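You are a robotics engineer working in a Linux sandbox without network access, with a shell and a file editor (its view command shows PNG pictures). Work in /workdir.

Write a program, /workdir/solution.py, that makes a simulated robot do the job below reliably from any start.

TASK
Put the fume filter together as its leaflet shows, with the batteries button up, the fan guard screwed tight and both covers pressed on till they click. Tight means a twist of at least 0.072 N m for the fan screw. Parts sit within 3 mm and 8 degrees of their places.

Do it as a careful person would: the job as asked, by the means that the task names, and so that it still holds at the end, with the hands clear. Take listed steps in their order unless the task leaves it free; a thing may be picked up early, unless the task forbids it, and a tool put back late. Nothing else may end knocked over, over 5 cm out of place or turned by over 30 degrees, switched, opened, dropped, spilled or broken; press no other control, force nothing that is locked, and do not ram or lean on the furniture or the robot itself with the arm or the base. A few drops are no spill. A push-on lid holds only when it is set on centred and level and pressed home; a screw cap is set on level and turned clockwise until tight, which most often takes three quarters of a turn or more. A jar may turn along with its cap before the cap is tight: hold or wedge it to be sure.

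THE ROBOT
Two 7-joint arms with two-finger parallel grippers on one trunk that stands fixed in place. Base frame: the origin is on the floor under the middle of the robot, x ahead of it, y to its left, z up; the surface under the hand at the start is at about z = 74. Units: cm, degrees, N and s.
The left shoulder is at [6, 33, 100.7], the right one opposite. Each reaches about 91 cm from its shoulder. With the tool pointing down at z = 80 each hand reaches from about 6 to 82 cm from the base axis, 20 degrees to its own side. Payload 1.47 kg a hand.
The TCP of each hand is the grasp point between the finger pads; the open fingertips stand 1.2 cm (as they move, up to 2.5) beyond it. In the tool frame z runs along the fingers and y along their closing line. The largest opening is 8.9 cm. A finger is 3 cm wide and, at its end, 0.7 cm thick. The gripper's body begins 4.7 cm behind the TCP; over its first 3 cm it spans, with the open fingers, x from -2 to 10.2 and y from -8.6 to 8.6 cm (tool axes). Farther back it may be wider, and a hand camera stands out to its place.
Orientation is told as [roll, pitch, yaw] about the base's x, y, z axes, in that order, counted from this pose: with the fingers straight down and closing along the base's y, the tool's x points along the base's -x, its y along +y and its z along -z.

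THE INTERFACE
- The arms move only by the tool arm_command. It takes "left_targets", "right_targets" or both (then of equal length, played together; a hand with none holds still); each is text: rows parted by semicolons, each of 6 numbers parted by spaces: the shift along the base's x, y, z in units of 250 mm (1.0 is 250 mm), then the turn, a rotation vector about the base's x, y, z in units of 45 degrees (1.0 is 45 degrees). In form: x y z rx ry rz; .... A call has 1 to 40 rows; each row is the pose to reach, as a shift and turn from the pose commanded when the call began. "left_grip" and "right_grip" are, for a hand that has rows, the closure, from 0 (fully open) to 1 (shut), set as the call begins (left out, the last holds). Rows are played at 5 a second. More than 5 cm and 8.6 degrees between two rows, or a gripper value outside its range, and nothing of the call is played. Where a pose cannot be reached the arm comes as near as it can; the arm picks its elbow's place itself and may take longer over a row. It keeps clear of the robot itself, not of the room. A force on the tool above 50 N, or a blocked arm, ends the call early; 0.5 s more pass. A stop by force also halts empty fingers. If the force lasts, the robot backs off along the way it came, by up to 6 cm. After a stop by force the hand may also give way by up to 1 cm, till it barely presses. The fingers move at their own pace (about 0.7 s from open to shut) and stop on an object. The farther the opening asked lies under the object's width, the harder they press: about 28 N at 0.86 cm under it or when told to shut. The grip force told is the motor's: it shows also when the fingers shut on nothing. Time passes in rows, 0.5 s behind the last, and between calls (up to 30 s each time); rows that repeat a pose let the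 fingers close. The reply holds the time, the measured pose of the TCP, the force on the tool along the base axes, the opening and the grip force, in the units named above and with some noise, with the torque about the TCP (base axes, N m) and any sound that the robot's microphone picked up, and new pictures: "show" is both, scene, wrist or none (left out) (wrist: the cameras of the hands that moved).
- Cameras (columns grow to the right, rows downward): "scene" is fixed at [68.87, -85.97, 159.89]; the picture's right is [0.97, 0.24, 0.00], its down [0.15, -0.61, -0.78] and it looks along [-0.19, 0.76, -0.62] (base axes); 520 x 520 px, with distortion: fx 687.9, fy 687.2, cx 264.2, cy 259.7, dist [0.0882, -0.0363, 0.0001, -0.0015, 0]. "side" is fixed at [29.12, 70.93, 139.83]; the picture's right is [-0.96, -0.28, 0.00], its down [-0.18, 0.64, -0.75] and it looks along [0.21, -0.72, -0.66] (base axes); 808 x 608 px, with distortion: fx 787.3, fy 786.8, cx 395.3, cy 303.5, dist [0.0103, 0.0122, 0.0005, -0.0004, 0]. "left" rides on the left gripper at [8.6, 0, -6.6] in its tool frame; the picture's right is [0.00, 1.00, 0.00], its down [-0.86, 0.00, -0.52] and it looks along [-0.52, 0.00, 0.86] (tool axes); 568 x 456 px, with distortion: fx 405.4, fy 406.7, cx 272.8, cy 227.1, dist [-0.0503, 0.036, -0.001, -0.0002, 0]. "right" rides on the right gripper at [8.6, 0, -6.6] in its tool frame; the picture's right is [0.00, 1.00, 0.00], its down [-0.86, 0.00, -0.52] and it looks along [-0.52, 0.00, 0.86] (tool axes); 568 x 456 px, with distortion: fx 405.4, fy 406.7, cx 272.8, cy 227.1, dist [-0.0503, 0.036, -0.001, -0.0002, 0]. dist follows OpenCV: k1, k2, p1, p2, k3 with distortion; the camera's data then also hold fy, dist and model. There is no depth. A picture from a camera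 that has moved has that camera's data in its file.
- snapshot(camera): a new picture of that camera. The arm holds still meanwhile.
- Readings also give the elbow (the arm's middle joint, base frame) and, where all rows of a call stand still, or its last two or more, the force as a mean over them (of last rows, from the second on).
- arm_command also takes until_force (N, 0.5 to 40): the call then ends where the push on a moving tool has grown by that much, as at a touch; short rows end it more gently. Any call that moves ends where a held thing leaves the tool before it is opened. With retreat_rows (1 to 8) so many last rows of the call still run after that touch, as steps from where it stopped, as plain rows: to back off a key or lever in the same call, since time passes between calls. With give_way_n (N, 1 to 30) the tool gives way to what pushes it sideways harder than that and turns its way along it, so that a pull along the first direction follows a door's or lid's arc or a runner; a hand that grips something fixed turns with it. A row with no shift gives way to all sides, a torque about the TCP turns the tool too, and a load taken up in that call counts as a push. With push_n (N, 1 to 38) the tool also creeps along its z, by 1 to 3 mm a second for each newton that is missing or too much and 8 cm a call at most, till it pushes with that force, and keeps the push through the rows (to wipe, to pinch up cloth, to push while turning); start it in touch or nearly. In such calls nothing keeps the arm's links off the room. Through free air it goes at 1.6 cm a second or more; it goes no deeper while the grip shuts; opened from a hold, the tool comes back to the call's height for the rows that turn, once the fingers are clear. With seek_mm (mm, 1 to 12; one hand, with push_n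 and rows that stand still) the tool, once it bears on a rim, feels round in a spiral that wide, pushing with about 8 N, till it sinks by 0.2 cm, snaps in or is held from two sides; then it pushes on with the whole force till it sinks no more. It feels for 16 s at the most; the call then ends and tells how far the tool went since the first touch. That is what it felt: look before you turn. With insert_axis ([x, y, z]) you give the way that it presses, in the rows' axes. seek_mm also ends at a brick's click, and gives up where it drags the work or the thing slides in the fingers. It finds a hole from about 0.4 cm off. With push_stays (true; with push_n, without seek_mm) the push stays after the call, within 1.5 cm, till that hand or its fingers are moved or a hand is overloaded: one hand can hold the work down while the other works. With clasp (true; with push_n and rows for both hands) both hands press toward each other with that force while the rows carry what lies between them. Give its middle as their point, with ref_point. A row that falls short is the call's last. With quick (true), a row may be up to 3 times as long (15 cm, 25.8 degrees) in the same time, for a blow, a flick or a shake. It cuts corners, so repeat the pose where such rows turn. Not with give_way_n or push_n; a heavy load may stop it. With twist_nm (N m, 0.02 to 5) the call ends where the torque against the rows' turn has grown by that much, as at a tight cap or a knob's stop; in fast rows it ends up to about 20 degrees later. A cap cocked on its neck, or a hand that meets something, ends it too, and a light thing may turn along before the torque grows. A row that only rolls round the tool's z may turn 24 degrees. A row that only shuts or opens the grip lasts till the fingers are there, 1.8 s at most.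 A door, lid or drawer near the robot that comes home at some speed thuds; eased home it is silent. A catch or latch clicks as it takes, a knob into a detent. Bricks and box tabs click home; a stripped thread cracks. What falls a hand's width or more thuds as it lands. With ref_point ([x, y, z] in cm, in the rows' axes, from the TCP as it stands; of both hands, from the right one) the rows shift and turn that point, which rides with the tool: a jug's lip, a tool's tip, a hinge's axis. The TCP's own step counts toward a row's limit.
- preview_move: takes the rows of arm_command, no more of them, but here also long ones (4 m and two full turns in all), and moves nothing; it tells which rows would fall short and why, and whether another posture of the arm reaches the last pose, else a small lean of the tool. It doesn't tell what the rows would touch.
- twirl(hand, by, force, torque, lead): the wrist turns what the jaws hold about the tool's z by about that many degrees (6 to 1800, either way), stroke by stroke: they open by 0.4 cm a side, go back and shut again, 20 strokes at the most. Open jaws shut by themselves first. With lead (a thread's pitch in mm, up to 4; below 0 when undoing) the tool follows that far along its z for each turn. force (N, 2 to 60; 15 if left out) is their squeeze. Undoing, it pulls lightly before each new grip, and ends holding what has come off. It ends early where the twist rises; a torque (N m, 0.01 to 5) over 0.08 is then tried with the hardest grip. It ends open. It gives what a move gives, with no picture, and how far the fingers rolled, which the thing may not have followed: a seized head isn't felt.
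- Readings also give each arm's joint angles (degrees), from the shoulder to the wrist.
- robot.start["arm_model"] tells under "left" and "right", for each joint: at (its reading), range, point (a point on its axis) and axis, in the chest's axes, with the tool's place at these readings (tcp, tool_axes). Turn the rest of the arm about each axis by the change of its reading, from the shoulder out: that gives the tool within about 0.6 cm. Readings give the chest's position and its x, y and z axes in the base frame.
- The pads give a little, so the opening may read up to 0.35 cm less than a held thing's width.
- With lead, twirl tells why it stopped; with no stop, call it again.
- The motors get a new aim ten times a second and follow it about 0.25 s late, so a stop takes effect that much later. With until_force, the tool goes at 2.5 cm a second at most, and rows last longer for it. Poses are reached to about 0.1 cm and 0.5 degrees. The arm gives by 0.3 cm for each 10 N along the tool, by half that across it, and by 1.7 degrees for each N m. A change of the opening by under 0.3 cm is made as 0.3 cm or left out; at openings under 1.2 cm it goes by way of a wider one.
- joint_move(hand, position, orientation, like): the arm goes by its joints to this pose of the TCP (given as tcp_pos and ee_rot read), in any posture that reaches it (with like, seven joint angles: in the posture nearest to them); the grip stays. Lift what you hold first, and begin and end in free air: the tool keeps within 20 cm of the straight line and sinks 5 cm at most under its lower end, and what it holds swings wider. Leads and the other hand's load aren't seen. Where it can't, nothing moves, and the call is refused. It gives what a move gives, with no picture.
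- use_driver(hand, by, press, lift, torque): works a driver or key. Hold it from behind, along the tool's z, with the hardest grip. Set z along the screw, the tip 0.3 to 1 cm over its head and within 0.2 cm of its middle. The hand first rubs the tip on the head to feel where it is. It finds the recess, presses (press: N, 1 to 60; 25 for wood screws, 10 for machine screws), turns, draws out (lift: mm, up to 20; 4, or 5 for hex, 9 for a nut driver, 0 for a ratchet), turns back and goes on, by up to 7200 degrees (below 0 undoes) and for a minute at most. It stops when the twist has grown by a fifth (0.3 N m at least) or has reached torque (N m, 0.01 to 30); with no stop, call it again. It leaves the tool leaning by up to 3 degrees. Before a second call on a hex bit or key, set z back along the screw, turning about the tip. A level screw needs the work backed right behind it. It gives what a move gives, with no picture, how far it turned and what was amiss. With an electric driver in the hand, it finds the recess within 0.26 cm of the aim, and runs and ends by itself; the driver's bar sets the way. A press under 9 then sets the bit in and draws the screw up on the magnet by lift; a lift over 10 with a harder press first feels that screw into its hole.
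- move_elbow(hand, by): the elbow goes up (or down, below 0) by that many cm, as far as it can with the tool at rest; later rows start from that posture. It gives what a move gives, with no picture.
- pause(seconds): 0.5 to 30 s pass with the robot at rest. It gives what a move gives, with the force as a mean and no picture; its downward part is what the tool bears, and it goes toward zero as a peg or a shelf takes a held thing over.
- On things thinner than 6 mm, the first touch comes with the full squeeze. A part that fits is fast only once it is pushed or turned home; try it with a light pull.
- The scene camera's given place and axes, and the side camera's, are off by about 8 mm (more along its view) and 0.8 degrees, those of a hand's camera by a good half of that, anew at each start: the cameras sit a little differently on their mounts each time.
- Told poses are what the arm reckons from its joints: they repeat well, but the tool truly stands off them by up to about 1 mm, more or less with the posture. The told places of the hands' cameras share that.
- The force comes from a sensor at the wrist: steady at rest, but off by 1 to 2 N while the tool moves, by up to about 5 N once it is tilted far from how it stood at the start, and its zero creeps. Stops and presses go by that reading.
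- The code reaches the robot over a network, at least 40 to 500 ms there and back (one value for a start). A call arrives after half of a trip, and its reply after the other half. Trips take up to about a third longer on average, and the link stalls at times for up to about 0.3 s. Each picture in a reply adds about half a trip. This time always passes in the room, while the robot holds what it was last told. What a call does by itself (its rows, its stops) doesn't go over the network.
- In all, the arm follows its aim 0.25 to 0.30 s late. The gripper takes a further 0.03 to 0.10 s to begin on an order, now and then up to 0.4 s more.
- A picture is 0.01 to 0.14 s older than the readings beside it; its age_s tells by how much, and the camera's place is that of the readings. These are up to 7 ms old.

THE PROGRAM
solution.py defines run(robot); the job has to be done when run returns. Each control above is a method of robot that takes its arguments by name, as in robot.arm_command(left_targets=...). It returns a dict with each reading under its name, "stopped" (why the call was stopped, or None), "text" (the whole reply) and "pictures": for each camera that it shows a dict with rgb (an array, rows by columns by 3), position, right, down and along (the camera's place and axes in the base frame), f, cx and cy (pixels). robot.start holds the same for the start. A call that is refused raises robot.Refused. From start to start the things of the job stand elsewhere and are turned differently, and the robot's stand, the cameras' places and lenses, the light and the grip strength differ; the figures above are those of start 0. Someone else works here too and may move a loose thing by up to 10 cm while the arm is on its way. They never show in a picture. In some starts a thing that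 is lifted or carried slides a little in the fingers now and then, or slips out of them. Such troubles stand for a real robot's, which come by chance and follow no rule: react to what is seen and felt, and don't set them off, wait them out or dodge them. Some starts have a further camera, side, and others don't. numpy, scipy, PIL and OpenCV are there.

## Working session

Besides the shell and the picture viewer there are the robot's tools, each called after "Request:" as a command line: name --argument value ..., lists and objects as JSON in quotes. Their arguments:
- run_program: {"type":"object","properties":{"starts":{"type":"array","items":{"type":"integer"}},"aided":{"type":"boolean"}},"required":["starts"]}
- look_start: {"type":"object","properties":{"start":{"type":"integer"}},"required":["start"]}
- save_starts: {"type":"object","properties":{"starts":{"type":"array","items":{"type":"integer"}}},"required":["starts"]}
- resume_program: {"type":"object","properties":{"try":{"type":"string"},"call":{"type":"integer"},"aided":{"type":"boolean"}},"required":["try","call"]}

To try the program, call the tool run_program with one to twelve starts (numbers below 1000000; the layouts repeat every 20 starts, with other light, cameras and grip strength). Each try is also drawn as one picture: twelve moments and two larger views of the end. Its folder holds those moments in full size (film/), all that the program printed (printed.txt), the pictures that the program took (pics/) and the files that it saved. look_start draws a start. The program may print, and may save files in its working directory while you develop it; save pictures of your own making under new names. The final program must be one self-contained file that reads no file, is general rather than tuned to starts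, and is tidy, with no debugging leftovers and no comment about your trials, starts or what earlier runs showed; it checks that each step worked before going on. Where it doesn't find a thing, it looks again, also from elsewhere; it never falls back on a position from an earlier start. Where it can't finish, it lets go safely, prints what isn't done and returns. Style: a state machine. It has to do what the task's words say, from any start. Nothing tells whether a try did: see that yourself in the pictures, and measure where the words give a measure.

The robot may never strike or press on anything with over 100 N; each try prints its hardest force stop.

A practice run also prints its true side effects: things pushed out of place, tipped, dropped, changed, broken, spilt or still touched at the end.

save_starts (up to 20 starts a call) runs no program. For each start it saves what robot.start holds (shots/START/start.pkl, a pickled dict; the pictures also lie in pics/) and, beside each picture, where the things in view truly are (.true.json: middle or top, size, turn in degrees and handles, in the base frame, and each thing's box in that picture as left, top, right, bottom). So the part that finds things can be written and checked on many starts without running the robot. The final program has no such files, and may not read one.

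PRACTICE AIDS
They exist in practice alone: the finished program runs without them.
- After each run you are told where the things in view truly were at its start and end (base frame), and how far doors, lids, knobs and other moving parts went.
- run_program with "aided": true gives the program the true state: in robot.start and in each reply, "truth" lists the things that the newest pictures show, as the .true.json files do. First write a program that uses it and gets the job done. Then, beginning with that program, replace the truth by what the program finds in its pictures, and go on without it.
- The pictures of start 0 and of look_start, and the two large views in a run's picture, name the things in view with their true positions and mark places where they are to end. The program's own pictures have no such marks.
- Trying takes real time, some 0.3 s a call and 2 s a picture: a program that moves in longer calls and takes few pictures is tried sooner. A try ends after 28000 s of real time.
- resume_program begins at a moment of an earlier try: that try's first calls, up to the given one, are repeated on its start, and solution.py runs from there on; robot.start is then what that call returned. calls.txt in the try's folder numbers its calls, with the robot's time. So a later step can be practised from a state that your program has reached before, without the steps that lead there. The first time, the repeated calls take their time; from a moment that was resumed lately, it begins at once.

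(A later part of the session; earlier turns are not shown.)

```bash
cd /workdir; cat src/e_calibration.py src/f_search.py
```

```text
# --------------------------------------------------------------------------- calibration

def finger_edges():
    """The outline of the open fingers as the hand's camera sees it, in the tool frame."""
    edges = Edges()
    for side in (-1, 1):
        for start, end, dark in FINGER_OUTLINE:
            start, end = (np.add(p, (0, OPEN / 2, fingertip(OPEN))) * (1, side, 1) for p in (start, end))
            edges += Edges.line(start, end, X, -Z, dark * (1, side, 1), 0.1)
    return edges


FINGER_OUTLINE = (((-1.1, 0, -0.095), (1.1, 0, -0.095), -Z), ((-1.48, 0, -0.4), (-1.48, 0, -3.0), X),
                  ((1.6, 0.675, -0.4), (1.6, 0.675, -1.7), -Y), ((1.45, 0.2, -0.082), (1.45, 0.7, -0.082), -Z))
FINGER_EDGES = finger_edges()


def plan_view(view, pose, half_size, scale):
    """A view laid flat on the xy plane of a pose, and where that shows something."""
    xs, ys = (np.arange(-half, half + 1e-6, 1 / scale) for half in half_size)
    points = place(pose, np.stack([*np.meshgrid(xs, ys), np.zeros((len(ys), len(xs)))], -1))
    pixels = view.project(points)
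    return view.sample(pixels, view.soft), view.inside(pixels) & (view.sample(pixels, view.free) > 0)


def spot_housing(view):
    """The housing's rough pose in a view and how well it matches, from 0 to 1."""
    scale, half = 5, 34
    middle = view.on_level(view.centre, DECK)[0]
    picture, shown = plan_view(view, shift(*middle), (half, half), scale)
    shade = np.log(picture[..., 2] + 10)
    shade = np.where(shown, shade, np.median(shade[shown])).astype(np.float32)
    x, y = np.meshgrid(np.arange(-50, 51) / scale, np.arange(-24, 25) / scale)
    pattern = np.where((np.abs(x) < 9.2) & (np.abs(y) < 4), 1.0, 0.5)
    pattern[(np.hypot(x - FAN_X, y) < 2) | (np.hypot(x - WELL_X, np.abs(y) - WELL_Y) < 0.94)] = 0.2
    for slot_x, width in SLOTS:
        pattern[(np.abs(x - slot_x) < width / 2) & (np.abs(y) < SLOT_LENGTH / 2)] = 0.0
    pattern = cv2.GaussianBlur(pattern.astype(np.float32), (0, 0), 0.8)
    grain = np.random.default_rng(0).normal(0, 0.03, shade.shape).astype(np.float32)
    best = (None, 0.0)
    for yaw in range(0, 360, 5):
        spin = cv2.getRotationMatrix2D((half * scale, half * scale), yaw, 1)
        turned = cv2.warpAffine(shade, spin, shade.shape, borderMode=cv2.BORDER_REPLICATE) + grain
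        _, match, _, (column, row) = cv2.minMaxLoc(
            cv2.matchTemplate(turned, pattern, cv2.TM_CCOEFF_NORMED))
        if match > best[1]:
            offset = shift((column + 50) / scale - half, (row + 24) / scale - half)
            best = (shift(*middle) @ turn(Z, yaw) @ offset, match)
    return best


def mark_housing(view, housing):
    """The housing's edges in a view whose camera may sit well off its told place."""
    guesses = [view.pose @ nudge((0, 0, depth, 0, 0, roll)) @ inverse(view.pose) @ housing
               for depth in (-0.7, 0, 0.7) for roll in (-1, 0, 1)]
    fits = [fit_pose([view], HOUSING_EDGES, guess, (3,) * 6, FAR, view.fingers(0.6)) for guess in guesses]
    return max(fits, key=lambda fit: fit.share)


def calibrate(views, housing):
    """Sets one hand's mount from its views of the housing and of its own open fingers.
    Returns the housing's pose, or None where too few views show it."""
    mount = views[0].mount
    fits = [mark_housing(view, housing) for view in views]
    seen = [fit.marks[0] for fit in fits if fit.share > 0.75 and fit.count > 200]
    if len(seen) < 4:
        return None

    spreads = np.ravel([(0.6,) * 6, (0.1, 0.1, 0.04, 0.03, 0.03, 0.1), (2, 2, 1, 0.1, 0.1, 3)]
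                       + [(0.04,) * 3 + (0.08,) * 3] * len(seen))

    def errors(values, fingers):
        camera, tool, pose, *wobbles = (nudge(step) for step in values.reshape(-1, 6))
        return np.concatenate(
            [marks.errors(housing @ pose, marks.view.told @ camera @ wobble)
             for marks, wobble in zip(seen, wobbles)]
            + [marks.errors(inverse(LENS) @ tool, camera) for marks in fingers])

    def improved(values, scale, fingers):
        weights = np.concatenate([marks.weights for marks in seen + fingers])
        values = values + robust_solve(lambda more: errors(values + more, fingers),
                                       weights, spreads, scale, values)
        mount.camera, mount.tool = nudge(values[:6]), nudge(values[6:12])
        return values

    values = np.zeros(len(spreads))
    for scale in (100, 20, 3, 1):
        values = improved(values, scale, [])
    for reach, slide in ((8, 16), (8, 0), (5, 0), (3, 0), (2, 0)):
        fingers = [find_marks(view, FINGER_EDGES, view.tool, reach, Boxes(), slide) for view in views]
        values = improved(values, 0.7 * reach, fingers)
    deck = place(housing, [[(x, y, 0) for x in range(-8, 3) for y in (-3.3, 3.3)]])
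    mount.white = np.median([marks.view.sample(marks.view.project(deck), marks.view.tint)[0]
                             for marks in seen], (0, 1))
    return housing @ nudge(values[12:18])


def spot_leaflet(views, housing):
    """The pose of the leaflet's foot: the first long edge behind the board. None if there is none."""
    scale, half, found = 10, (36, 3), []
    for yaw in np.arange(-4, 4.1, 0.5):
        strip = housing @ shift(0, 15, TABLE_TOP) @ turn(Z, yaw)
        steps = shown = 0
        for view in views:
            picture, seen = plan_view(view, strip, half, scale)
            shade, seen = np.log(picture.mean(2) + 4), seen[3:] & seen[:-3]
            steps, shown = steps + seen * np.clip(shade[3:] - shade[:-3], -0.15, 0.15), shown + seen
        runs = ndimage.uniform_filter1d(steps / np.maximum(shown, 1), int(LEAFLET_WIDTH * scale), 1, mode="constant")
        runs *= np.linspace(1.25, 0.75, len(runs))[:, None]
        row, column = np.unravel_index(runs.argmax(), runs.shape)
        found.append((runs.max(), strip @ shift(column / scale - half[0], (row + 1.5) / scale - half[1])))
    strength, foot = max(found, key=lambda entry: entry[0])
    return foot @ turn(X, LEAFLET_SLOPE) if strength > 0.03 else None



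# --------------------------------------------------------------------------- finding the parts

class Trouble(Exception):
    """A step did not work out."""


class World:
    """What is known of the bench."""

    def __init__(self):
        self.housing = self.leaflet = None
        self.parts = []

    def level(self, height):
        return self.housing[2, 3] + height

    def fixtures(self, without=None):
        """The blocks, the housing and the parts that are in their seats."""
        return sum((part.boxes for part in self.parts if part.fitted and part is not without),
                   (HOUSING_BOXES + BLOCK_BOXES).at(self.housing))

    def things(self, without=None):
        """All that stands on the bench."""
        boxes = self.fixtures(without) + LEAFLET_BOXES.at(self.leaflet)
        return sum((part.boxes for part in self.parts if not part.fitted and part is not without), boxes)

    def screens(self, without=None):
        """What may hide a part's edges."""
        return (self.things(without) + BOARD_BOXES.at(self.housing)).grown(-0.08)

    def floor(self, points, without=None):
        """The height of what lies under each point, loose parts aside."""
        x, y, _ = np.moveaxis(place(inverse(self.housing), points), -1, 0)
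        corners = (self.fixtures(without).at(inverse(self.housing)) + BOARD_BOXES).corners()
        height = np.full(x.shape, TABLE_TOP)
        for low, high in zip(corners.min(1), corners.max(1)):
            over = (x > low[0]) & (x < high[0]) & (y > low[1]) & (y < high[1])
            height[over] = np.maximum(height[over], high[2])
        return self.level(height)

    def within(self, points):
        """Which points lie on or round the board, and before the leaflet."""
        x, y, _ = np.moveaxis(place(inverse(self.housing), points), -1, 0)
        along, _, before = np.moveaxis(place(inverse(self.leaflet), points), -1, 0)
        return ((x > BOARD[0] - 12) & (x < BOARD[1] + 14) & (y > BOARD[2] - 5) & (y < BOARD[3] + 12)
                & ((before > 0.1) | (np.abs(along) > LEAFLET_WIDTH / 2 + 1)))


class Shades:
    """For each pixel of a view, from 0 to 1, how well it fits the look of each kind of part."""

    def __init__(self, view, world):
        self.free = view.free > 0
        self.greener, self.bluer = np.moveaxis(view.tint - view.mount.white.astype(np.float32), 2, 0).copy()
        self.light = np.log(view.soft.max(2) + 10)
        plain = np.log(view.rgb.mean(2) + 10)
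        self.detail = np.abs(cv2.GaussianBlur(plain, (0, 0), 0.6) - cv2.GaussianBlur(plain, (0, 0), 1.6))
        self.scale = view.focal[0] / (view.eye[2] - world.level(BOARD_TOP))  # pixels to a cm
        self.housing = view.outline(HOUSING_BOXES.at(world.housing)) > 0
        self.wood = view.covered(BOARD_BOXES.at(world.housing)) & ~self.housing
        self.table = ~(self.wood | self.housing | view.covered(LEAFLET_BOXES.at(world.leaflet)))

    def usual(self, image, surface):
        chosen = surface & self.free
        return np.percentile(image[chosen], 60) if chosen.any() else 0.0

    def thin(self, image, across):
        """By how much streaks and spots up to so many cm across stand over their ground."""
        disc = cv2.getStructuringElement(cv2.MORPH_ELLIPSE, (2 * round(across * self.scale / 2) + 1,) * 2)
        return cv2.morphologyEx(image, cv2.MORPH_TOPHAT, disc)

    def green(self):
        return ramp(self.greener - 0.6 * self.bluer, 0.13, 0.24) * ramp(self.greener, 0.06, 0.18)

    def blue(self):
        return ramp(self.bluer, 0.28, 0.45) * ramp(self.bluer - self.greener, 0.1, 0.25)

    def yellow(self):
        return ramp(self.bluer - 1.3 * self.greener, -0.38, -0.58)

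    def orange(self):
        return ramp(self.greener - 0.25 * self.bluer, -0.14, -0.22)

    def grey(self):
        """Neither coloured nor wood."""
        wood = min(self.usual(self.bluer, self.wood), -0.3)
        return (ramp(self.bluer, wood + 0.05, wood + 0.2) * (1 - self.blue)
                * ramp(self.greener - self.bluer, 0.3, 0.2) * (1 - self.green))

    def dark(self):
        darker = self.wood.astype(np.float32)
        for surface in (self.housing, self.table):
            darker[surface] = ramp(self.light[surface] - self.usual(self.light, surface), -0.1, -0.45)
        return self.grey * darker

    def grille(self):
        slots = cv2.GaussianBlur(self.thin(-self.light, 0.6), (0, 0), 0.4 * self.scale)
        return ramp(slots, 0.03, 0.15) * cv2.GaussianBlur(self.grey, (0, 0), 0.4 * self.scale)

    def shiny(self):
        detail = cv2.GaussianBlur(self.detail, (0, 0), 1.1)
        busy = ramp(detail - 1.3 * np.median(detail), 0.003, 0.025)
        corners = cv2.cornerMinEigenVal(self.light, 2 * round(0.8 * self.scale) + 1)
        compact = ramp(np.sqrt(np.maximum(corners, 0)) * self.scale, 0.08, 0.25)  # no part of a long line
        gleam = np.where(self.wood, self.thin(self.bluer, 1.5), 0.5 * self.thin(self.light, 1.3))
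        return compact * (0.4 * busy + 0.6 * ramp(gleam, 0.03, 0.25) * np.minimum(1, 0.3 + 2 * busy))


def off_rest(kind, pose):
    """How many degrees a pose leans from the nearest in which the part rests on a level surface."""
    return angle_between(nearest_up(kind, pose), pose[2, :3])


def nearest_up(kind, pose):
    """The part's own axis that would point up if it settled from this pose."""
    if kind.is_round:
        ups = [np.r_[unit(pose[2, :2] + 1e-9) * np.linalg.norm(rest[2, :2]), rest[2, 2]] for rest in kind.rests]
    else:
        ups = [(rest @ spin)[2, :3] for rest in kind.rests for spin in kind.turns]
    return max(ups, key=lambda up: up @ pose[2, :3])


def is_level(kind, pose):
    return off_rest(kind, pose) < 1.5


class Search:
    """Looks for one kind of part in some views: first by its colours, then by its edges."""

    def __init__(self, world, kind, views, without=None):
        self.world, self.kind, self.views, self.without = world, kind, views, without
        self.screens = world.screens(without)
        self.votes = {view: self.votes_of(view, kind.colours) for view in views}

    def votes_of(self, view, colours):
        """For each pixel, from -1 to 1, whether it shows such a part; 0 where it cannot tell."""
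        view.shades = view.shades or Shades(view, self.world)
        likeness = np.max([getattr(view.shades, colour) for colour in colours], 0)
        known = sum((part.boxes for part in self.world.parts if part is not self.without),
                    BLOCK_BOXES.at(self.world.housing))
        clear = view.free * (1 - view.outline(known.grown(0.1)))
        return cv2.GaussianBlur(((2 * likeness - 1) * clear).astype(np.float32), (0, 0), 0.8)

    def seeds(self, most, thorough):
        """The patches that look most like the part: a point of each, and from where it was seen."""
        found, span = [], sorted(self.kind.size)[1]
        for view in self.views:
            votes = self.votes[view] if thorough else (
                self.votes_of(view, self.kind.colours[:1]) * (view.shades.wood + 0.6 * view.shades.table))
            votes = np.maximum(votes, 0)[::2, ::2]
            blur = max(0.25 * span, 0.35) * view.shades.scale / 2
            weight = cv2.GaussianBlur(votes, (0, 0), blur) - 0.8 * cv2.GaussianBlur(votes, (0, 0), 3 * blur)
            peaks = (weight == ndimage.maximum_filter(weight, int(2 * blur) + 3)) & (weight > 0.02)
            pixels = [2 * pixel for pixel in np.argwhere(peaks)[:, ::-1] if view.inside(2 * pixel, 12)]
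            for column, row in pixels:
                point = view.on_level((column, row), self.world.level(BOARD_TOP + min(self.kind.size) / 2))[0]
                found.append((weight[row // 2, column // 2], point, view.eye))
        seeds = []
        for _, point, eye in sorted(found, key=lambda entry: -entry[0]):
            if self.world.within(point) and all(np.linalg.norm(point - other) > 0.4 * span + 1 for other, _ in seeds):
                seeds.append((point, eye))
        return seeds[:most]

    def best_views(self, point, most=4):
        """The nearest views that show a point."""
        shown = [view for view in self.views if view.inside(view.project(point), 15)
                 and not (view.fingers() + self.screens).hide(view.eye, point[None])[0]]
        return sorted(shown, key=lambda view: np.linalg.norm(view.eye - point))[:most]

    def attitudes(self, leaning):
        """Rotations to try: the part's rests, or else the leans between them, at all yaws."""
        kind = self.kind
        if leaning:
            leans = (22, 45, 68) + (112, 135) * (kind in (SCREW, DRIVER))
            rests = [turn(axis, lean) for axis in (Y, X)[:2 - kind.is_round] for lean in leans]
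        else:
            rests = kind.rests[:2 if kind.is_round else 3]
        upright = [kind.is_round and abs(rest[2, 2]) > 0.99 for rest in rests]
        whole = leaning or kind in (SCREW, DRIVER)
        return [turn(Z, yaw) @ rest for rest, same in zip(rests, upright)
                for yaw in range(0, 1 if same else 360 if whole else 180, 15 if leaning else 10)]

    def levels(self, point, eye):
        """The heights of the surfaces on which a part that is seen along this ray may rest."""
        heights = self.world.level(np.arange(TABLE_TOP, 4, 0.5))
        ray = eye + np.outer((heights - eye[2]) / (point[2] - eye[2]), point - eye)
        points = ray[:, None] + 1.2 * compass(4)
        floors = self.world.floor(points, self.without)
        over = points[..., 2] - floors
        return np.unique(np.round(floors[(over > 0) & (over < max(self.kind.size) / 2 + 0.5)], 2))[:3]

    def evidence(self, pose, view, shifts):
        """How well a view's edges and colours bear out a pose, for each of some shifts of it."""
        middle = pose[:3, 3]
        edges, skin = self.kind.edges.at(pose), self.kind.skin @ pose[:3, :3].T
        areas = skin[:, 1] @ unit(view.eye - middle)
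        some, patches = (np.flatnonzero(shown) for shown in (edges.facing(view.eye), areas > 0))
        some, patches = some[::1 + len(some) // 70], patches[::1 + len(patches) // 50]
        points, count = np.r_[edges.points[some], middle + skin[patches, 0]], len(some)
        pixels = view.project(points)
        ways = view.project(points[:count] + 0.01 * edges.ways[some]) - pixels[:count]
        layers = np.round(np.arctan2(ways[:, 0], -ways[:, 1]) * 8 / np.pi).astype(int) % 8
        shown = view.inside(pixels) & ~self.screens.hide(view.eye, points + 0.03 * (view.eye - points))
        moves = view.project(middle + shifts) - view.project(middle)
        columns, rows = (np.clip((pixels[:, None, k] + moves[:, k] + 0.5).astype(int), 0, view.size[k] - 1)
                         for k in (0, 1))
        shown = shown[:, None] * view.free[rows, columns]
        edged = view.slopes[layers[:, None], rows[:count], columns[:count]].astype(float) * shown[:count]
        coloured = self.votes[view][rows[count:], columns[count:]] * shown[count:]
        return edged.mean(0) + self.kind.trust * areas[patches] @ coloured / (areas[patches].sum() + 1e-6)

    def guesses(self, point, eye, views, leaning, most=5):
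        """The poses near a seed that the views bear out best."""
        steps = np.linspace(-1, 1, 17) * (0.4 + max(self.kind.size) / 4.5)
        shifts = np.array([(x, y, 0) for x in steps for y in steps])
        found = []
        for level, attitude in itertools.product(self.levels(point, eye), self.attitudes(leaning)):
            height = level - place(attitude, self.kind.hull)[:, 2].min()
            pose = placed_at(attitude, eye + (point - eye) * (height - eye[2]) / (point[2] - eye[2]))
            merits = sum(self.evidence(pose, view, shifts) for view in views)
            found.append((merits.max(), shift(*shifts[merits.argmax()]) @ pose))
        found.sort(key=lambda entry: -entry[0])
        return [pose for merit, pose in found[:most] if merit > 0.6 * found[0][0]]

    def polished(self, pose, views, leaning):
        """A guess moved in ever smaller steps to where the evidence is greatest, and its merit."""
        slants = range(-leaning, leaning + 1)
        ways = np.array(list(itertools.product(range(-3, 4), range(-3, 4), slants)))
        for size in (1.0, 0.6, 0.35, 0.2):
            tries, shifts = [], 0.1 * size * ways
            for yaw, lean in itertools.product((0, -1, 1), slants):
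                spin = turn(Z, 5 * size * yaw) @ turn(np.cross(Z, pose[:3, 2]) + 1e-9, 9 * size * lean)
                turned = placed_at(spin @ pose, pose[:3, 3])
                merits = sum(self.evidence(turned, view, shifts) for view in views) / len(views)
                tries.append((merits.max(), shift(*shifts[merits.argmax()]) @ turned))
            merit, pose = max(tries, key=lambda entry: entry[0])
        return pose, 2 * merit

    def levelled(self, pose):
        """The nearest pose in which the part rests on a level surface."""
        way = pose[:3, :3] @ nearest_up(self.kind, pose)
        level = placed_at(turn(np.cross(way, Z) + 1e-9, angle_between(way, Z)) @ pose, pose[:3, 3])
        floors = self.world.floor(pose[:3, 3] + 0.3 * compass(4), self.without)
        drops = floors - place(level, self.kind.edges.points)[:, 2].min()
        return raised(level, drops[np.abs(drops).argmin()])

    def fitted(self, guess, views, spreads):
        """A guess moved onto the edges in the views, and its merit from 0 to 1."""
        fit = fit_pose(views, self.kind.edges, guess, spreads, NEAR + ((2, 0),), self.screens)
        skin, votes, areas = self.kind.skin @ fit.pose[:3, :3].T, 0.0, 1e-6
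        for view in views:
            pixels = view.project(fit.pose[:3, 3] + skin[:, 0])
            shown = np.maximum(skin[:, 1] @ unit(view.eye - fit.pose[:3, 3]), 0) * view.inside(pixels)
            votes, areas = votes + shown @ view.sample(pixels[None], self.votes[view])[0], areas + shown.sum()
        return fit.pose, fit.share * (0.75 + 0.25 * votes / areas)

    def track(self, pose, views):
        """A known pose brought up to date, and its merit. Its height and lean are kept."""
        if self.kind is SCREW:
            return self.polished(pose, views, False)
        loose = 0.1 if is_level(self.kind, pose) else 2.0
        return self.fitted(pose, views, (0.4, 0.4, 0.02 + loose / 20, loose, loose, 6))

    def refined(self, guess, views):
        """The best pose near a guess, and its merit; lying level unless the views speak against it."""
        if self.kind is SCREW:
            found = [self.polished(guess, views, not is_level(SCREW, guess))]
        else:
            found = [self.fitted(guess, views, (0.4, 0.4, 0.15, 5, 5, 8))]
        if 0 < off_rest(self.kind, found[0][0]) < 20:
            found.append(self.track(self.levelled(found[0][0]), views))
        return max(found, key=self.rank)

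    def rank(self, entry):
        """A merit, less what makes the pose unlikely."""
        pose, merit = entry
        if self.kind.boxes.at(pose).grown(-0.2).gap(self.screens) < 0:
            return merit - 1
        return (merit - 0.07 * (not is_level(self.kind, pose))
                - 0.05 * (abs(nearest_up(self.kind, pose)[2] ** 2 - self.kind.rests[0][2, 2] ** 2) > 0.5))

    def righted(self, pose, views):
        """The pose or its turn upside down, whichever the telling edges bear out better."""
        def telling(candidate):
            fit = Fit(candidate, [find_marks(view, self.kind.tell, candidate, 3, self.screens + view.fingers())
                                  for view in views])
            return sum(marks.support(candidate, 1.5) for marks in fit.marks) - 0.4 * fit.count + candidate[2, 2]
        flips = [] if self.kind in (SCREW, DRIVER) else [pose @ UPSIDE_DOWN]
        return max([pose] + flips, key=telling)

    def around(self, point, eye, thorough=True):
        """The best pose near a seed and its rank, or None."""
        views, found = self.best_views(point), []
        for leaning in (False, True) if views else ():
            best = max(map(self.rank, found), default=0.0)
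            clear = len(self.levels(point, eye)) == 1
            if not leaning or (best < 0.72 and (thorough or not clear)):
                found += [self.refined(guess, views) for guess in self.guesses(point, eye, views[:3], leaning)]
        best = max(found, key=self.rank, default=None)
        return best and (self.righted(best[0], views), self.rank(best))

    def best(self, thorough, shunned=()):
        """The likeliest pose of such a part and its rank, or None."""
        found = []
        for point, eye in self.seeds(12 if thorough else 6, thorough):
            entry = self.around(point, eye, thorough)
            if entry and all(distance(entry[0], pose) > 1.5 for pose in shunned):
                found.append(entry)
                if entry[1] > 0.6:
                    break
        return max(found, key=lambda entry: entry[1], default=None)
```

```bash
cd /workdir; cat src/g_planning.py src/h_arm.py
```

```text
# --------------------------------------------------------------------------- planning

TRAVEL_HEIGHT = 6.7  # over the board: clear of any part that stands on it


class Space:
    """The room that one hand has among the things."""

    def __init__(self, world, hand, without=None):
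        self.world, self.hand = world, hand
        self.things = world.things(without)
        self.solids = self.things + BENCH_BOXES.at(world.housing) + ARM_BASES

    def room(self, tool, width, load=Boxes(), enough=1.0):
        """The gap that hand, load and arm keep beyond their margins; -inf out of reach."""
        reached = posture(self.hand, tool)
        if reached is None:
            return -math.inf
        width = round(width, 1)
        room = (finger_boxes(width) + load).at(tool).gap(self.things, enough)
        if room > 0:
            room = min(room, hand_boxes(width).at(tool).gap(self.solids, enough + 0.4) - 0.4)
        if room > 0:
            room = min(room, arm_boxes(reached[1], tool).gap(self.things, enough + 1) - 1)
        return room

    def room_along(self, poses, width, load=Boxes()):
        room = 1.0
        for pose in poses:
            room = min(room, self.room(pose, width, load))
            if room <= 0:
                break
        return room

    def between(self, start, end, step=2.5):
        """Poses on the straight way from start to end, turning as the joints would;
        None where the arm cannot follow them."""
        ends = [posture(self.hand, pose) for pose in (start, end)]
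        if None in ends:
            return None
        first, last = ends[0][0], ends[1][0]
        count = math.ceil(max(distance(start, end) / step, 1e-6))
        while True:
            poses = [placed_at(forward(self.hand, first + share * (last - first))[0],
                               start[:3, 3] + share * (end[:3, 3] - start[:3, 3]))
                     for share in np.arange(1, count) / count] + [end]
            if np.linalg.norm(rotation_vector(end @ inverse(start))) < 3 and np.abs(last - first).max() < 150:
                poses = straight(start, end, count)
            swing = max(np.linalg.norm(rotation_vector(b @ inverse(a)))
                        for a, b in zip([start] + poses, poses))
            if swing < 8:
                break
            count = math.ceil(count * swing / 7.5)
        postures = [ends[0]] + [posture(self.hand, pose) for pose in poses]
        if any(reached is None for reached in postures):
            return None
        return poses if np.abs(np.diff([angles for angles, _ in postures], axis=0)).max() < 30 else None

    def route(self, start, end, width, load=Boxes()):
        """Legs of poses that lead from start to end over the things, or None."""
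        if posture(self.hand, end) is None:
            return None
        wanted = 0.7 * max(0.01, min(self.room(pose, width, load) for pose in (start, end)))
        shoulder = np.array([6.0, 33 * SIDE[self.hand], 0.0])
        low = [(finger_boxes(round(width, 1)) + load).at(pose).corners()[..., 2].min()
               for pose in (start, end)]
        for rise, back in sorted(itertools.product((0, 3, 6, 10, 15), (0, 4, 9, 16)), key=sum):
            level = self.world.level(BOARD_TOP + TRAVEL_HEIGHT + rise)
            stops = [raised(pose, max(0.0, level - under)) for pose, under in zip((start, end), low)]
            stops = [shift(*back * unit((shoulder - pose[:3, 3]) * (1, 0.5, 0))) @ pose for pose in stops]
            legs = [self.between(a, b, 4.0) for a, b in zip([start] + stops, stops + [end])
                    if not np.allclose(a, b, atol=1e-3)]
            if None not in legs and all(self.room_along(leg, width, load) >= wanted for leg in legs):
                return legs
        return None


def straight(start, end, count):
    """So many poses on the shortest way from start to end, the last at end."""
    spin, way = rotation_vector(end @ inverse(start)), end[:3, 3] - start[:3, 3]
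    return [placed_at(nudge(np.r_[0, 0, 0, spin * share]) @ start, start[:3, 3] + way * share)
            for share in np.arange(1, count + 1) / count]


@dataclass
class Transfer:
    """How one hand takes a part and puts it somewhere."""
    hand: str
    part: Part
    take: np.ndarray   # the tool's pose when the fingers shut
    hover: np.ndarray  # the tool's pose from which the part is looked at first
    put: np.ndarray    # the tool's pose when the fingers open again
    width: float
    opening: float
    cost: float


class Planner:
    """Finds grips and places for one part."""

    def __init__(self, world, part, tools):
        self.world, self.part, self.kind, self.tools = world, part, part.kind, tools
        self.spaces = {hand: Space(world, hand, part) for hand in HANDS}

    def holding(self, pose, grip, depth):
        """The tool's pose on the part at a pose."""
        width = self.kind.size[grip.across]
        return (pose @ frame(-Z, (X, Y)[grip.across], self.kind.anchor * Z) @ turn(Y, -grip.tilt)
                @ shift(-grip.offset, 0, depth - fingertip(width)))

    def deepest(self, pose, grip, level=None):
        """How deep the fingers may go on the part at a pose before they meet what is under it."""
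        tool, width = self.holding(pose, grip, 0), self.kind.size[grip.across]
        tips = np.r_[finger_boxes(width).at(tool).corners()[::2].reshape(-1, 3),
                     finger_boxes(min(OPEN, width + 1)).at(tool).corners()[::2].reshape(-1, 3)]
        gaps = tips[:, 2] - (self.world.floor(tips) if level is None else level)
        if tool[2, 2] > -0.3:
            return -math.inf
        return min(grip.most, (gaps.min() - (0.0 if self.kind is SCREW else 0.17)) / -tool[2, 2])

    def hover(self, take, width):
        hover = take @ shift(z=-6.5)
        lowest = finger_boxes(width).at(hover).corners()[..., 2].min()
        return raised(hover, max(0.0, self.world.level(BOARD_TOP + TRAVEL_HEIGHT) - lowest))

    def takes(self, hand, pose, grip, most):
        """The ways to take the part at a pose with a grip: (cost, depth, take, hover, opening)."""
        space, width, ways = self.spaces[hand], self.kind.size[grip.across], []
        for variant in (pose @ spin for spin in self.kind.turns):
            depth = min(most, self.deepest(variant, grip))
            take = self.holding(variant, grip, max(depth, grip.least))
            if depth < grip.least or abs(take[2, 1]) > (0.13 if self.kind.is_round else 0.45):
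                continue
            for spare in (1.8, 0.9):
                opening = min(OPEN, width + spare)
                hover = self.hover(take, opening)
                room = space.room(take, opening)
                if room > 0.2:
                    room = min(room, space.room(take, width), space.room(raised(take, 3.0), width),
                               space.room_along(straight(take, hover, 3), opening))
                if room > 0.2 and opening - width > 0.8:
                    ways.append((2.8 - room - spare + (most - depth) + self.effort(hand, hover),
                                 depth, take, hover, opening))
                    break
                if room == -math.inf:
                    break
        return sorted(ways, key=lambda way: way[0])

    def effort(self, hand, pose):
        """A small cost for poses far from where the hand is, or near the end of its reach."""
        angles = posture(hand, pose)[0]
        tight = np.clip(1 - np.minimum(angles - JOINT_RANGE[:, 0], JOINT_RANGE[:, 1] - angles) / 15, 0, 1)
        now = self.tools[hand]
        return (0.6 * tight.sum() + min(distance(pose, now), 10) / 60
                + min(np.linalg.norm(rotation_vector(pose @ inverse(now))), 90) / 300)

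    def puts(self, hand, poses, grip, depth):
        """The ways to put the part at one of the poses: (cost, put)."""
        space, width, ways = self.spaces[hand], self.kind.size[grip.across], []
        for pose in poses:
            put = self.holding(pose, grip, depth)
            room = space.room(put, width)
            if room > 0.08:
                room = min(room, space.room_along([put, raised(put, 2.5), raised(put, 5)],
                                                  min(OPEN, width + 0.7)))
            if room > 0.08:
                ways.append((1 - room + self.effort(hand, put) / 2, put))
        return sorted(ways, key=lambda way: way[0])

    def transfers(self, pose, goals, grips, level=None):
        """Transfers from a pose to one of the goals: the best for each hand and grip."""
        for grip in sorted(grips, key=lambda grip: grip.cost):
            most = min(grip.most if level == -math.inf else self.deepest(goals[0], grip, level), grip.most)
            for hand in HANDS if most >= grip.least else ():
                for cost, depth, take, hover, opening in self.takes(hand, pose, grip, most)[:1]:
                    for more, put in self.puts(hand, goals, grip, depth)[:1]:
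                        yield Transfer(hand, self.part, take, hover, put, self.kind.size[grip.across],
                                       opening, grip.cost + cost + more)

    def fitting(self, seat, pose=None):
        """The best transfer straight into a seat of the housing, or None."""
        goals = [self.world.housing @ seat @ spin for spin in self.kind.turns
                 if spin[2, 2] > 0]
        level = -math.inf if self.kind is SCREW else self.world.level(COLLAR + 0.05)
        found = self.transfers(self.part.pose if pose is None else pose, goals,
                               [grip for grip in self.kind.grips if grip.fits], level)
        return min(found, key=lambda transfer: transfer.cost, default=None)

    def spots(self):
        """Free places on the board, the roomiest near the housing first."""
        things, found = self.spaces["right"].things, []
        probe = Boxes.rod(0.5, 0.2, 3.0)
        reach = math.hypot(*self.kind.size[:2]) / 2
        for x, y in itertools.product(range(-24, 25, 3), range(-18, 8, 3)):
            spot = self.world.housing @ shift(x, y, BOARD_TOP)
            room = probe.at(spot).gap(things, 7.0) - reach
            if room > 1.0:
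                found.append((math.hypot(x, y + 12) / 6 - min(room, 4.5), spot))
        spots = []
        for _, spot in sorted(found, key=lambda entry: entry[0]):
            if all(distance(spot, other) > 5 for other in spots):
                spots.append(spot)
        return spots[:10]

    def staging(self, seat):
        """A transfer to a free place from which the part can best be fitted, or None."""
        fallback = None
        for spot in self.spots():
            rests = [spot @ turn(Z, yaw) @ self.kind.rest for yaw in range(0, 360, 30)]
            upright = self.kind.is_round and self.kind is not SCREW
            follows = [self.fitting(seat, rest) for rest in rests[:1 if upright else 12 if self.kind is SCREW else 6]]
            costs = [follow.cost if follow else math.inf for follow in follows] * (12 // len(follows))
            good = [rest for rest, cost in zip(rests, costs) if cost < min(costs) + 0.5]
            found = list(itertools.islice(self.transfers(self.part.pose, good or rests, self.kind.grips), 6))
            best = min(found, key=lambda transfer: transfer.cost, default=None)
            if best and good:
                return best
            if best and not fallback and distance(spot, self.part.pose) > 5:
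                fallback = best
        return fallback


# --------------------------------------------------------------------------- moving

class Arm:
    """One arm: keeps track of the commanded pose and moves by absolute poses."""

    def __init__(self, robot, hand):
        self.robot, self.hand, self.mount = robot, hand, Mount()
        self.reading = robot.start
        self.commanded = self.told

    def read(self, name):
        return self.reading[f"{self.hand}_{name}"]

    @property
    def told(self):
        pose = shift(*self.read("tcp_pos"))
        pose[:3, :3] = Rotation.from_euler("xyz", self.read("ee_rot"), degrees=True).as_matrix()
        return pose @ DOWN

    @property
    def tool(self):
        return self.mount.base @ self.told @ self.mount.tool

    @property
    def aim(self):
        return self.mount.base @ self.commanded @ self.mount.tool

    @property
    def width(self):
        return self.read("grip_width")

    def as_told(self, pose):
        return inverse(self.mount.base) @ pose @ inverse(self.mount.tool)

    def call(self, control, **arguments):
        self.reading = getattr(self.robot, control)(**arguments)
        trace(self, control, arguments)  #DEV
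        return self.reading["stopped"]

    def play(self, poses, opening=None, **options):
        """Plays poses as rows. Returns why the call was stopped, or None."""
        poses = [self.as_told(pose) for pose in poses]
        rows = [np.r_[(pose[:3, 3] - self.commanded[:3, 3]) / 25,
                      rotation_vector(pose @ inverse(self.commanded)) / 45] for pose in poses]
        options[f"{self.hand}_targets"] = ";".join(" ".join(f"{v:.6f}" for v in row) for row in rows)
        if opening is not None:
            options[f"{self.hand}_grip"] = float(np.clip(1 - opening / OPEN, 0, 1))
        stopped = self.call("arm_command", **options)
        strayed = stopped or distance(self.told, poses[-1]) > 1.5 or "push_n" in options
        self.commanded = self.told if strayed else poses[-1]
        return stopped

    def glide(self, target, step=3.0, rest=0, **options):
        """Goes straight to a pose, step cm a row, and stays there for rest rows."""
        spin = np.linalg.norm(rotation_vector(target @ inverse(self.aim)))
        count = math.ceil(max(distance(target, self.aim) / step, spin / 7, 1e-6))
        return self.play(straight(self.aim, target, min(count, 40 - rest)) + [target] * rest, **options)

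    def follow(self, legs):
        """Plays the legs of a route, coming to rest at each corner."""
        poses = [pose for leg in legs for pose in leg + leg[-1:]]
        for first in range(0, len(poses), 40):
            stopped = self.play(poses[first:first + 40])
            if stopped:
                return stopped
        return None

    def steer(self, target, steps=3, **options):
        """Goes to a pose in a few calls, each making up for what the one before fell short."""
        for pose in straight(self.tool, target, steps):
            stopped = self.glide(pose @ inverse(self.tool) @ self.aim, 0.5, **options)
            if stopped:
                return stopped
        return None

    def set_opening(self, opening):
        return self.play([self.aim], opening)

    def swing(self, target):
        """Goes by the joints to a pose in free air, in the posture that was planned."""
        told = self.as_told(target)
        angles = Rotation.from_matrix((told @ inverse(DOWN))[:3, :3]).as_euler("xyz", degrees=True)
        like = posture(self.hand, target)[0]
        if like[1] < 15:  # the elbow goes outward, clear of the shoulder's dead point
            like[:3] += (-100, 40 - like[1], 100)
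        stopped = self.call("joint_move", hand=self.hand, position=told[:3, 3].tolist(),
                            orientation=angles.tolist(), like=like.tolist())
        self.commanded = self.told if stopped else told
        return stopped

    def look(self):
        view = View(self.robot.snapshot(camera=self.hand)["pictures"][self.hand], self.width, self.mount)
        trace(self, "look", view)  #DEV
        return view
```

```bash
cd /workdir; cat tmp/build.py tmp/dev.py tmp/survey_run.py tmp/lib.py tmp/t_f6.py
```

```text
import glob,sys
src=''.join(open(f).read() for f in ['/workdir/src/head.py']+sorted(glob.glob('/workdir/src/[a-z]_*.py')))
for f in sys.argv[1:]: src+=open(f).read()
open('/workdir/solution.py','w').write(src.rstrip()+'\n')
compile(src,'solution.py','exec'); print(len(src.splitlines()),'lines')
import pickle, os, time
np.set_printoptions(precision=3, suppress=True, linewidth=200)
LOG = None
CALLS = [0]
def note(*words):
    global LOG
    if LOG is None: LOG = open('log.txt', 'a')
    print(*words, file=LOG, flush=True)
def six(pose):
    return np.r_[pose[:3, 3], rotation_vector(pose)].round(3)
def trace(arm, control, arguments):
    CALLS[0] += 1
    if control == 'look':
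        note(f'  #{CALLS[0]} look {arm.hand} w={arm.width}'); arguments.name = f'{CALLS[0]}{arm.hand[0]}'; return
    r = arm.reading
    opts = {k: (round(v, 3) if isinstance(v, float) else v) for k, v in arguments.items() if not k.endswith('targets') and k not in ('position', 'orientation', 'like', 'hand')}
    rows = arguments.get(arm.hand + '_targets', '').count(';') + 1
    extra = {k: v for k, v in r.items() if not k.startswith(('left_', 'right_', 'chest')) and not k.startswith(('stopped', 'right ', 'left ')) and k not in ('time', 'text', 'pictures', 'truth') and v}
    note(f"  #{CALLS[0]} t={r['time']:.1f} {arm.hand[0]} {control[:9]} n={rows} {opts} p={arm.read('tcp_pos')} r={arm.read('ee_rot')} f={arm.read('force')} w={arm.width} j={np.round(arm.read('joint angles')).astype(int).tolist()}", (r['stopped'] or '').split(';')[0][10:], extra or '')
CALIBRATION_VIEWS = ((90, 31, 28), (0, 0, 20), (90, 0, 18), (90, 31, 19), (180, 15, 20), (270, 0, 18))
def parked(hand): return placed_at(facing(hand, 60), (28, SIDE[hand] * 50, 105))
def run(robot):
    arms = {h: Arm(robot, h) for h in HANDS}; w = World()
    def travel(arm, goal):
        legs = Space(w, arm.hand).route(arm.aim, goal, arm.width)
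        if legs is None: note('NO ROUTE', six(goal)); return False
        arm.follow(legs)
        off = distance(arm.tool, goal), np.linalg.norm(rotation_vector(goal @ inverse(arm.tool)))
        if off[0] > 1 or off[1] > 3: print('short', arm.hand, np.round(off, 1), arm.read('joint angles'))
        return True
    for h in ('left', 'right'): arms[h].swing(parked(h))
    arm = arms['right']
    arm.swing(aimed_at(facing('right', 90, 31), np.array([55, -6, DECK]), 32))
    w.housing, m = spot_housing(arm.look()); w.leaflet = w.housing @ shift(0, 13.5, TABLE_TOP) @ turn(X, 62)
    out = {}
    for h in HANDS:
        arm = arms[h]; views = []; survey = []
        for yaw, pitch, d in CALIBRATION_VIEWS:
            if travel(arm, aimed_at(facing(h, yaw, pitch), w.housing[:3, 3], d)): views.append(arm.look())
        H = calibrate(views, w.housing)
        if h == 'right': w.housing = H
        else: arm.mount.base = w.housing @ inverse(H)
        for x in (-5, 6, 18, 30):
            for y in (-4, -8, -12):
                if travel(arm, aimed_at(facing(h, 90, 31), place(w.housing, (-SIDE[h] * x, y, BOARD_TOP)), 32)): survey.append(arm.look()); break
        travel(arm, parked(h))
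        out[h] = (arm.mount.camera, arm.mount.tool, arm.mount.base, arm.mount.white, len(views), len(survey))
    print(round(m, 2), six(arms['left'].mount.base), [o[4:] for o in out.values()])
    pickle.dump((w.housing, out), open('cal.pkl', 'wb'))
import glob,sys,pickle,json,os
_src=''.join(open(f).read() for f in ['/workdir/src/head.py']+sorted(glob.glob('/workdir/src/[a-z]_*.py')))
open('/workdir/tmp/_all.py','w').write(_src)
from _all import *
from mont import mont
np.set_printoptions(precision=3,suppress=True,linewidth=200)
def tool_of(r,h):
    T=shift(*r[h+'_tcp_pos']); T[:3,:3]=Rotation.from_euler('xyz',r[h+'_ee_rot'],degrees=True).as_matrix()@DOWN[:3,:3]; return T
def bgr(v): return np.ascontiguousarray(v.rgb[...,::-1]).astype(np.uint8)
def load_views(run,mounts=None,width=OPEN):
    mounts=mounts if mounts is not None else {h:Mount() for h in HANDS}
    out=[]
    for f in sorted(glob.glob(f'/workdir/runs/{run}/pics/*.png'),key=lambda f:(int(os.path.basename(f).split('_')[0]),f)):
        n,h=os.path.basename(f)[:-4].split('_')
        if h not in HANDS or int(n)==0: continue
        p=json.load(open(f[:-4]+'.json')); p['rgb']=cv2.imread(f)[...,::-1]
        v=View(p,width,mounts[h]); v.hand=h; v.name=f'{n}{h[0]}'; out.append(v)
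    return out
SHORT={'blue cartridge cover':'blue cover','carbon cartridge':'carbon','fan guard':'guard','fan screw':'screw','filter fan':'fan','fume filter housing':'H','fume filter parts board':'B','green battery':'battery','green battery cover':'green cover','stubby screwdriver':'driver','yellow dust filter':'yellow','fume filter leaflet':'L'}
def truth(start):
    T={}
    for f in glob.glob(f'/workdir/shots/{start%20}/pics/*.true.json'):
        for t in json.load(open(f))['things']:
            if t['name'] in SHORT: T[(t['name'],tuple(t['centre']))]=dict(t,kind=SHORT[t['name']])
    return list(T.values())
def calibrated(run):
    cal=pickle.load(open('/workdir/tmp/cal2.pkl','rb'))
    return load_views(run,{h:Mount(*cal[run,h][:2]) for h in HANDS}),{h:cal[run,h][2] for h in HANDS}
def draw(v,edges,pose,im=None,S=1,col=(0,0,255),screens=Boxes()):
    im=cv2.resize(bgr(v),None,fx=S,fy=S,interpolation=cv2.INTER_CUBIC) if im is None else im
    m=find_marks(v,edges,pose,2,screens)
    for q in (v.project(place(pose,m.points))+.5)*S-.5: cv2.circle(im,tuple((q*16).astype(int)),12,col,-1,16,4)
    return im
def crop(im,c,r):
    return cv2.getRectSubPix(im,(2*r,2*r),(float(c[0]),float(c[1])))
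def gamma(im,g=.7): return (255*(im/255.)**g).astype(np.uint8)
KIND={'driver':DRIVER,'battery':BATTERY,'yellow':FILTER,'carbon':CARTRIDGE,'fan':FAN,'guard':GUARD,'blue cover':BLUE_COVER,'green cover':GREEN_COVER,'screw':SCREW}
def world_of(st,rng=np.random.default_rng(0)):
    T=truth(st); w=World(); H=[t for t in T if t['kind']=='H'][0]['centre']
    w.housing=shift(H[0],H[1],78.5)@turn(Z,-90); w.leaflet=w.housing@shift(0,14.0,TABLE_TOP)@turn(X,62)
    for t in T:
        if t['kind'] in KIND and 'size' in t and t['kind']!='driver':
            k=KIND[t['kind']]; P=shift(*t['centre'])@turn(Z,t['yaw'])
            if k is SCREW: P=shift(*t['centre'][:2],75.25)@turn(Z,rng.uniform(0,360))@turn(Y,83)
            elif k is BATTERY and t['tilt']>5: P=shift(*t['centre'])@turn(Z,0 if t['tilt']<80 else 180)@turn(Y,t['tilt'])
            elif k is CARTRIDGE and t['tilt']>5: P=P@turn(Y,t['tilt'])
            elif t['tilt']>5:
                c=place(inverse(w.housing),t['centre']); out=w.housing[:3,:3]@(X if abs(c[0])-33>c[1]-11 else Y)
                P=shift(*t['centre'])@turn(np.cross(Z,out),t['tilt'])@turn(Z,t['yaw'])
            w.parts.append(Part(k,P))
    return w

def state(path):
    H,active,housing,leaflet,parts,arms,calls=pickle.load(open('/workdir/runs/'+path,'rb'))
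    return H,{h:Mount(c,t) for h,(c,t,_) in arms.items()},parts

def surveyed(st):
    run=os.path.basename(glob.glob(f'/workdir/runs/02[01]_start{st}')[0])
    H,out=pickle.load(open(f'/workdir/runs/{run}/cal.pkl','rb'))
    V=load_views(run,{h:Mount(*out[h][:4]) for h in HANDS})
    w=World(); w.housing=H
    return w,V[7:11]+V[17:21],V[1:7]+V[11:17]
SURVEYED=[s for s in range(20) if s not in (10,11)]
def six(pose): return np.r_[pose[:3, 3], rotation_vector(pose)].round(2)
def closeups(st):
    V,H=calibrated(f'008_start{st}')
    for h in HANDS:
        vs=[v for v in V if v.hand==h]
        deck=place(H[h],[[(x,y,0) for x in range(-8,3) for y in (-3.3,3.3)]])
        vs[0].mount.white=np.median([v.sample(v.project(deck),v.tint)[0] for v in vs[:10] if v.inside(v.project(deck)).all()],(0,1))
        vs[0].mount.base=H['right']@inverse(H[h])
    w=World(); w.housing=H['right']; w.leaflet=w.housing@shift(0,14.5,TABLE_TOP)@turn(X,62)
    return w,V
from lib import *
import time
from multiprocessing import Pool
def one(st):
    w,S,C=surveyed(st); lines=[]
    t0=time.time(); w.leaflet=spot_leaflet(S,w.housing); lines.append(f'{st}')
    w.parts.append(Part(DRIVER,w.housing@STAND,True)); T=truth(st)
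    for k in KINDS[1:]:
        out=[]
        for n in range(k.count):
            e=Search(w,k,S).best(False)
            if not e: out.append('MISSING'); continue
            P,m=e
            t=min((t for t in T if KIND.get(t['kind']) is k),key=lambda t:np.linalg.norm(P[:3,3]-t['centre']))
            d=np.linalg.norm(P[:3,3]-t['centre']); tilt=angle_between(P[:3,2],Z)
            bad=d>.45 or (abs(tilt-t['tilt'])>6)
            out.append(f"{m:.2f}"+(f"(d{d:.1f},t{tilt:.0f}/{t.get('tilt')})" if bad else ''))
            if m>.25: w.parts.append(Part(k,P))
        lines.append(k.name.split()[-1][:4]+' '+' '.join(out))
    return '|'.join(lines)+f'|{time.time()-t0:.0f}s'
with Pool(2,maxtasksperchild=1) as p:
    for l in p.imap(one,list(map(int,sys.argv[1:])) or SURVEYED): print(l)
```

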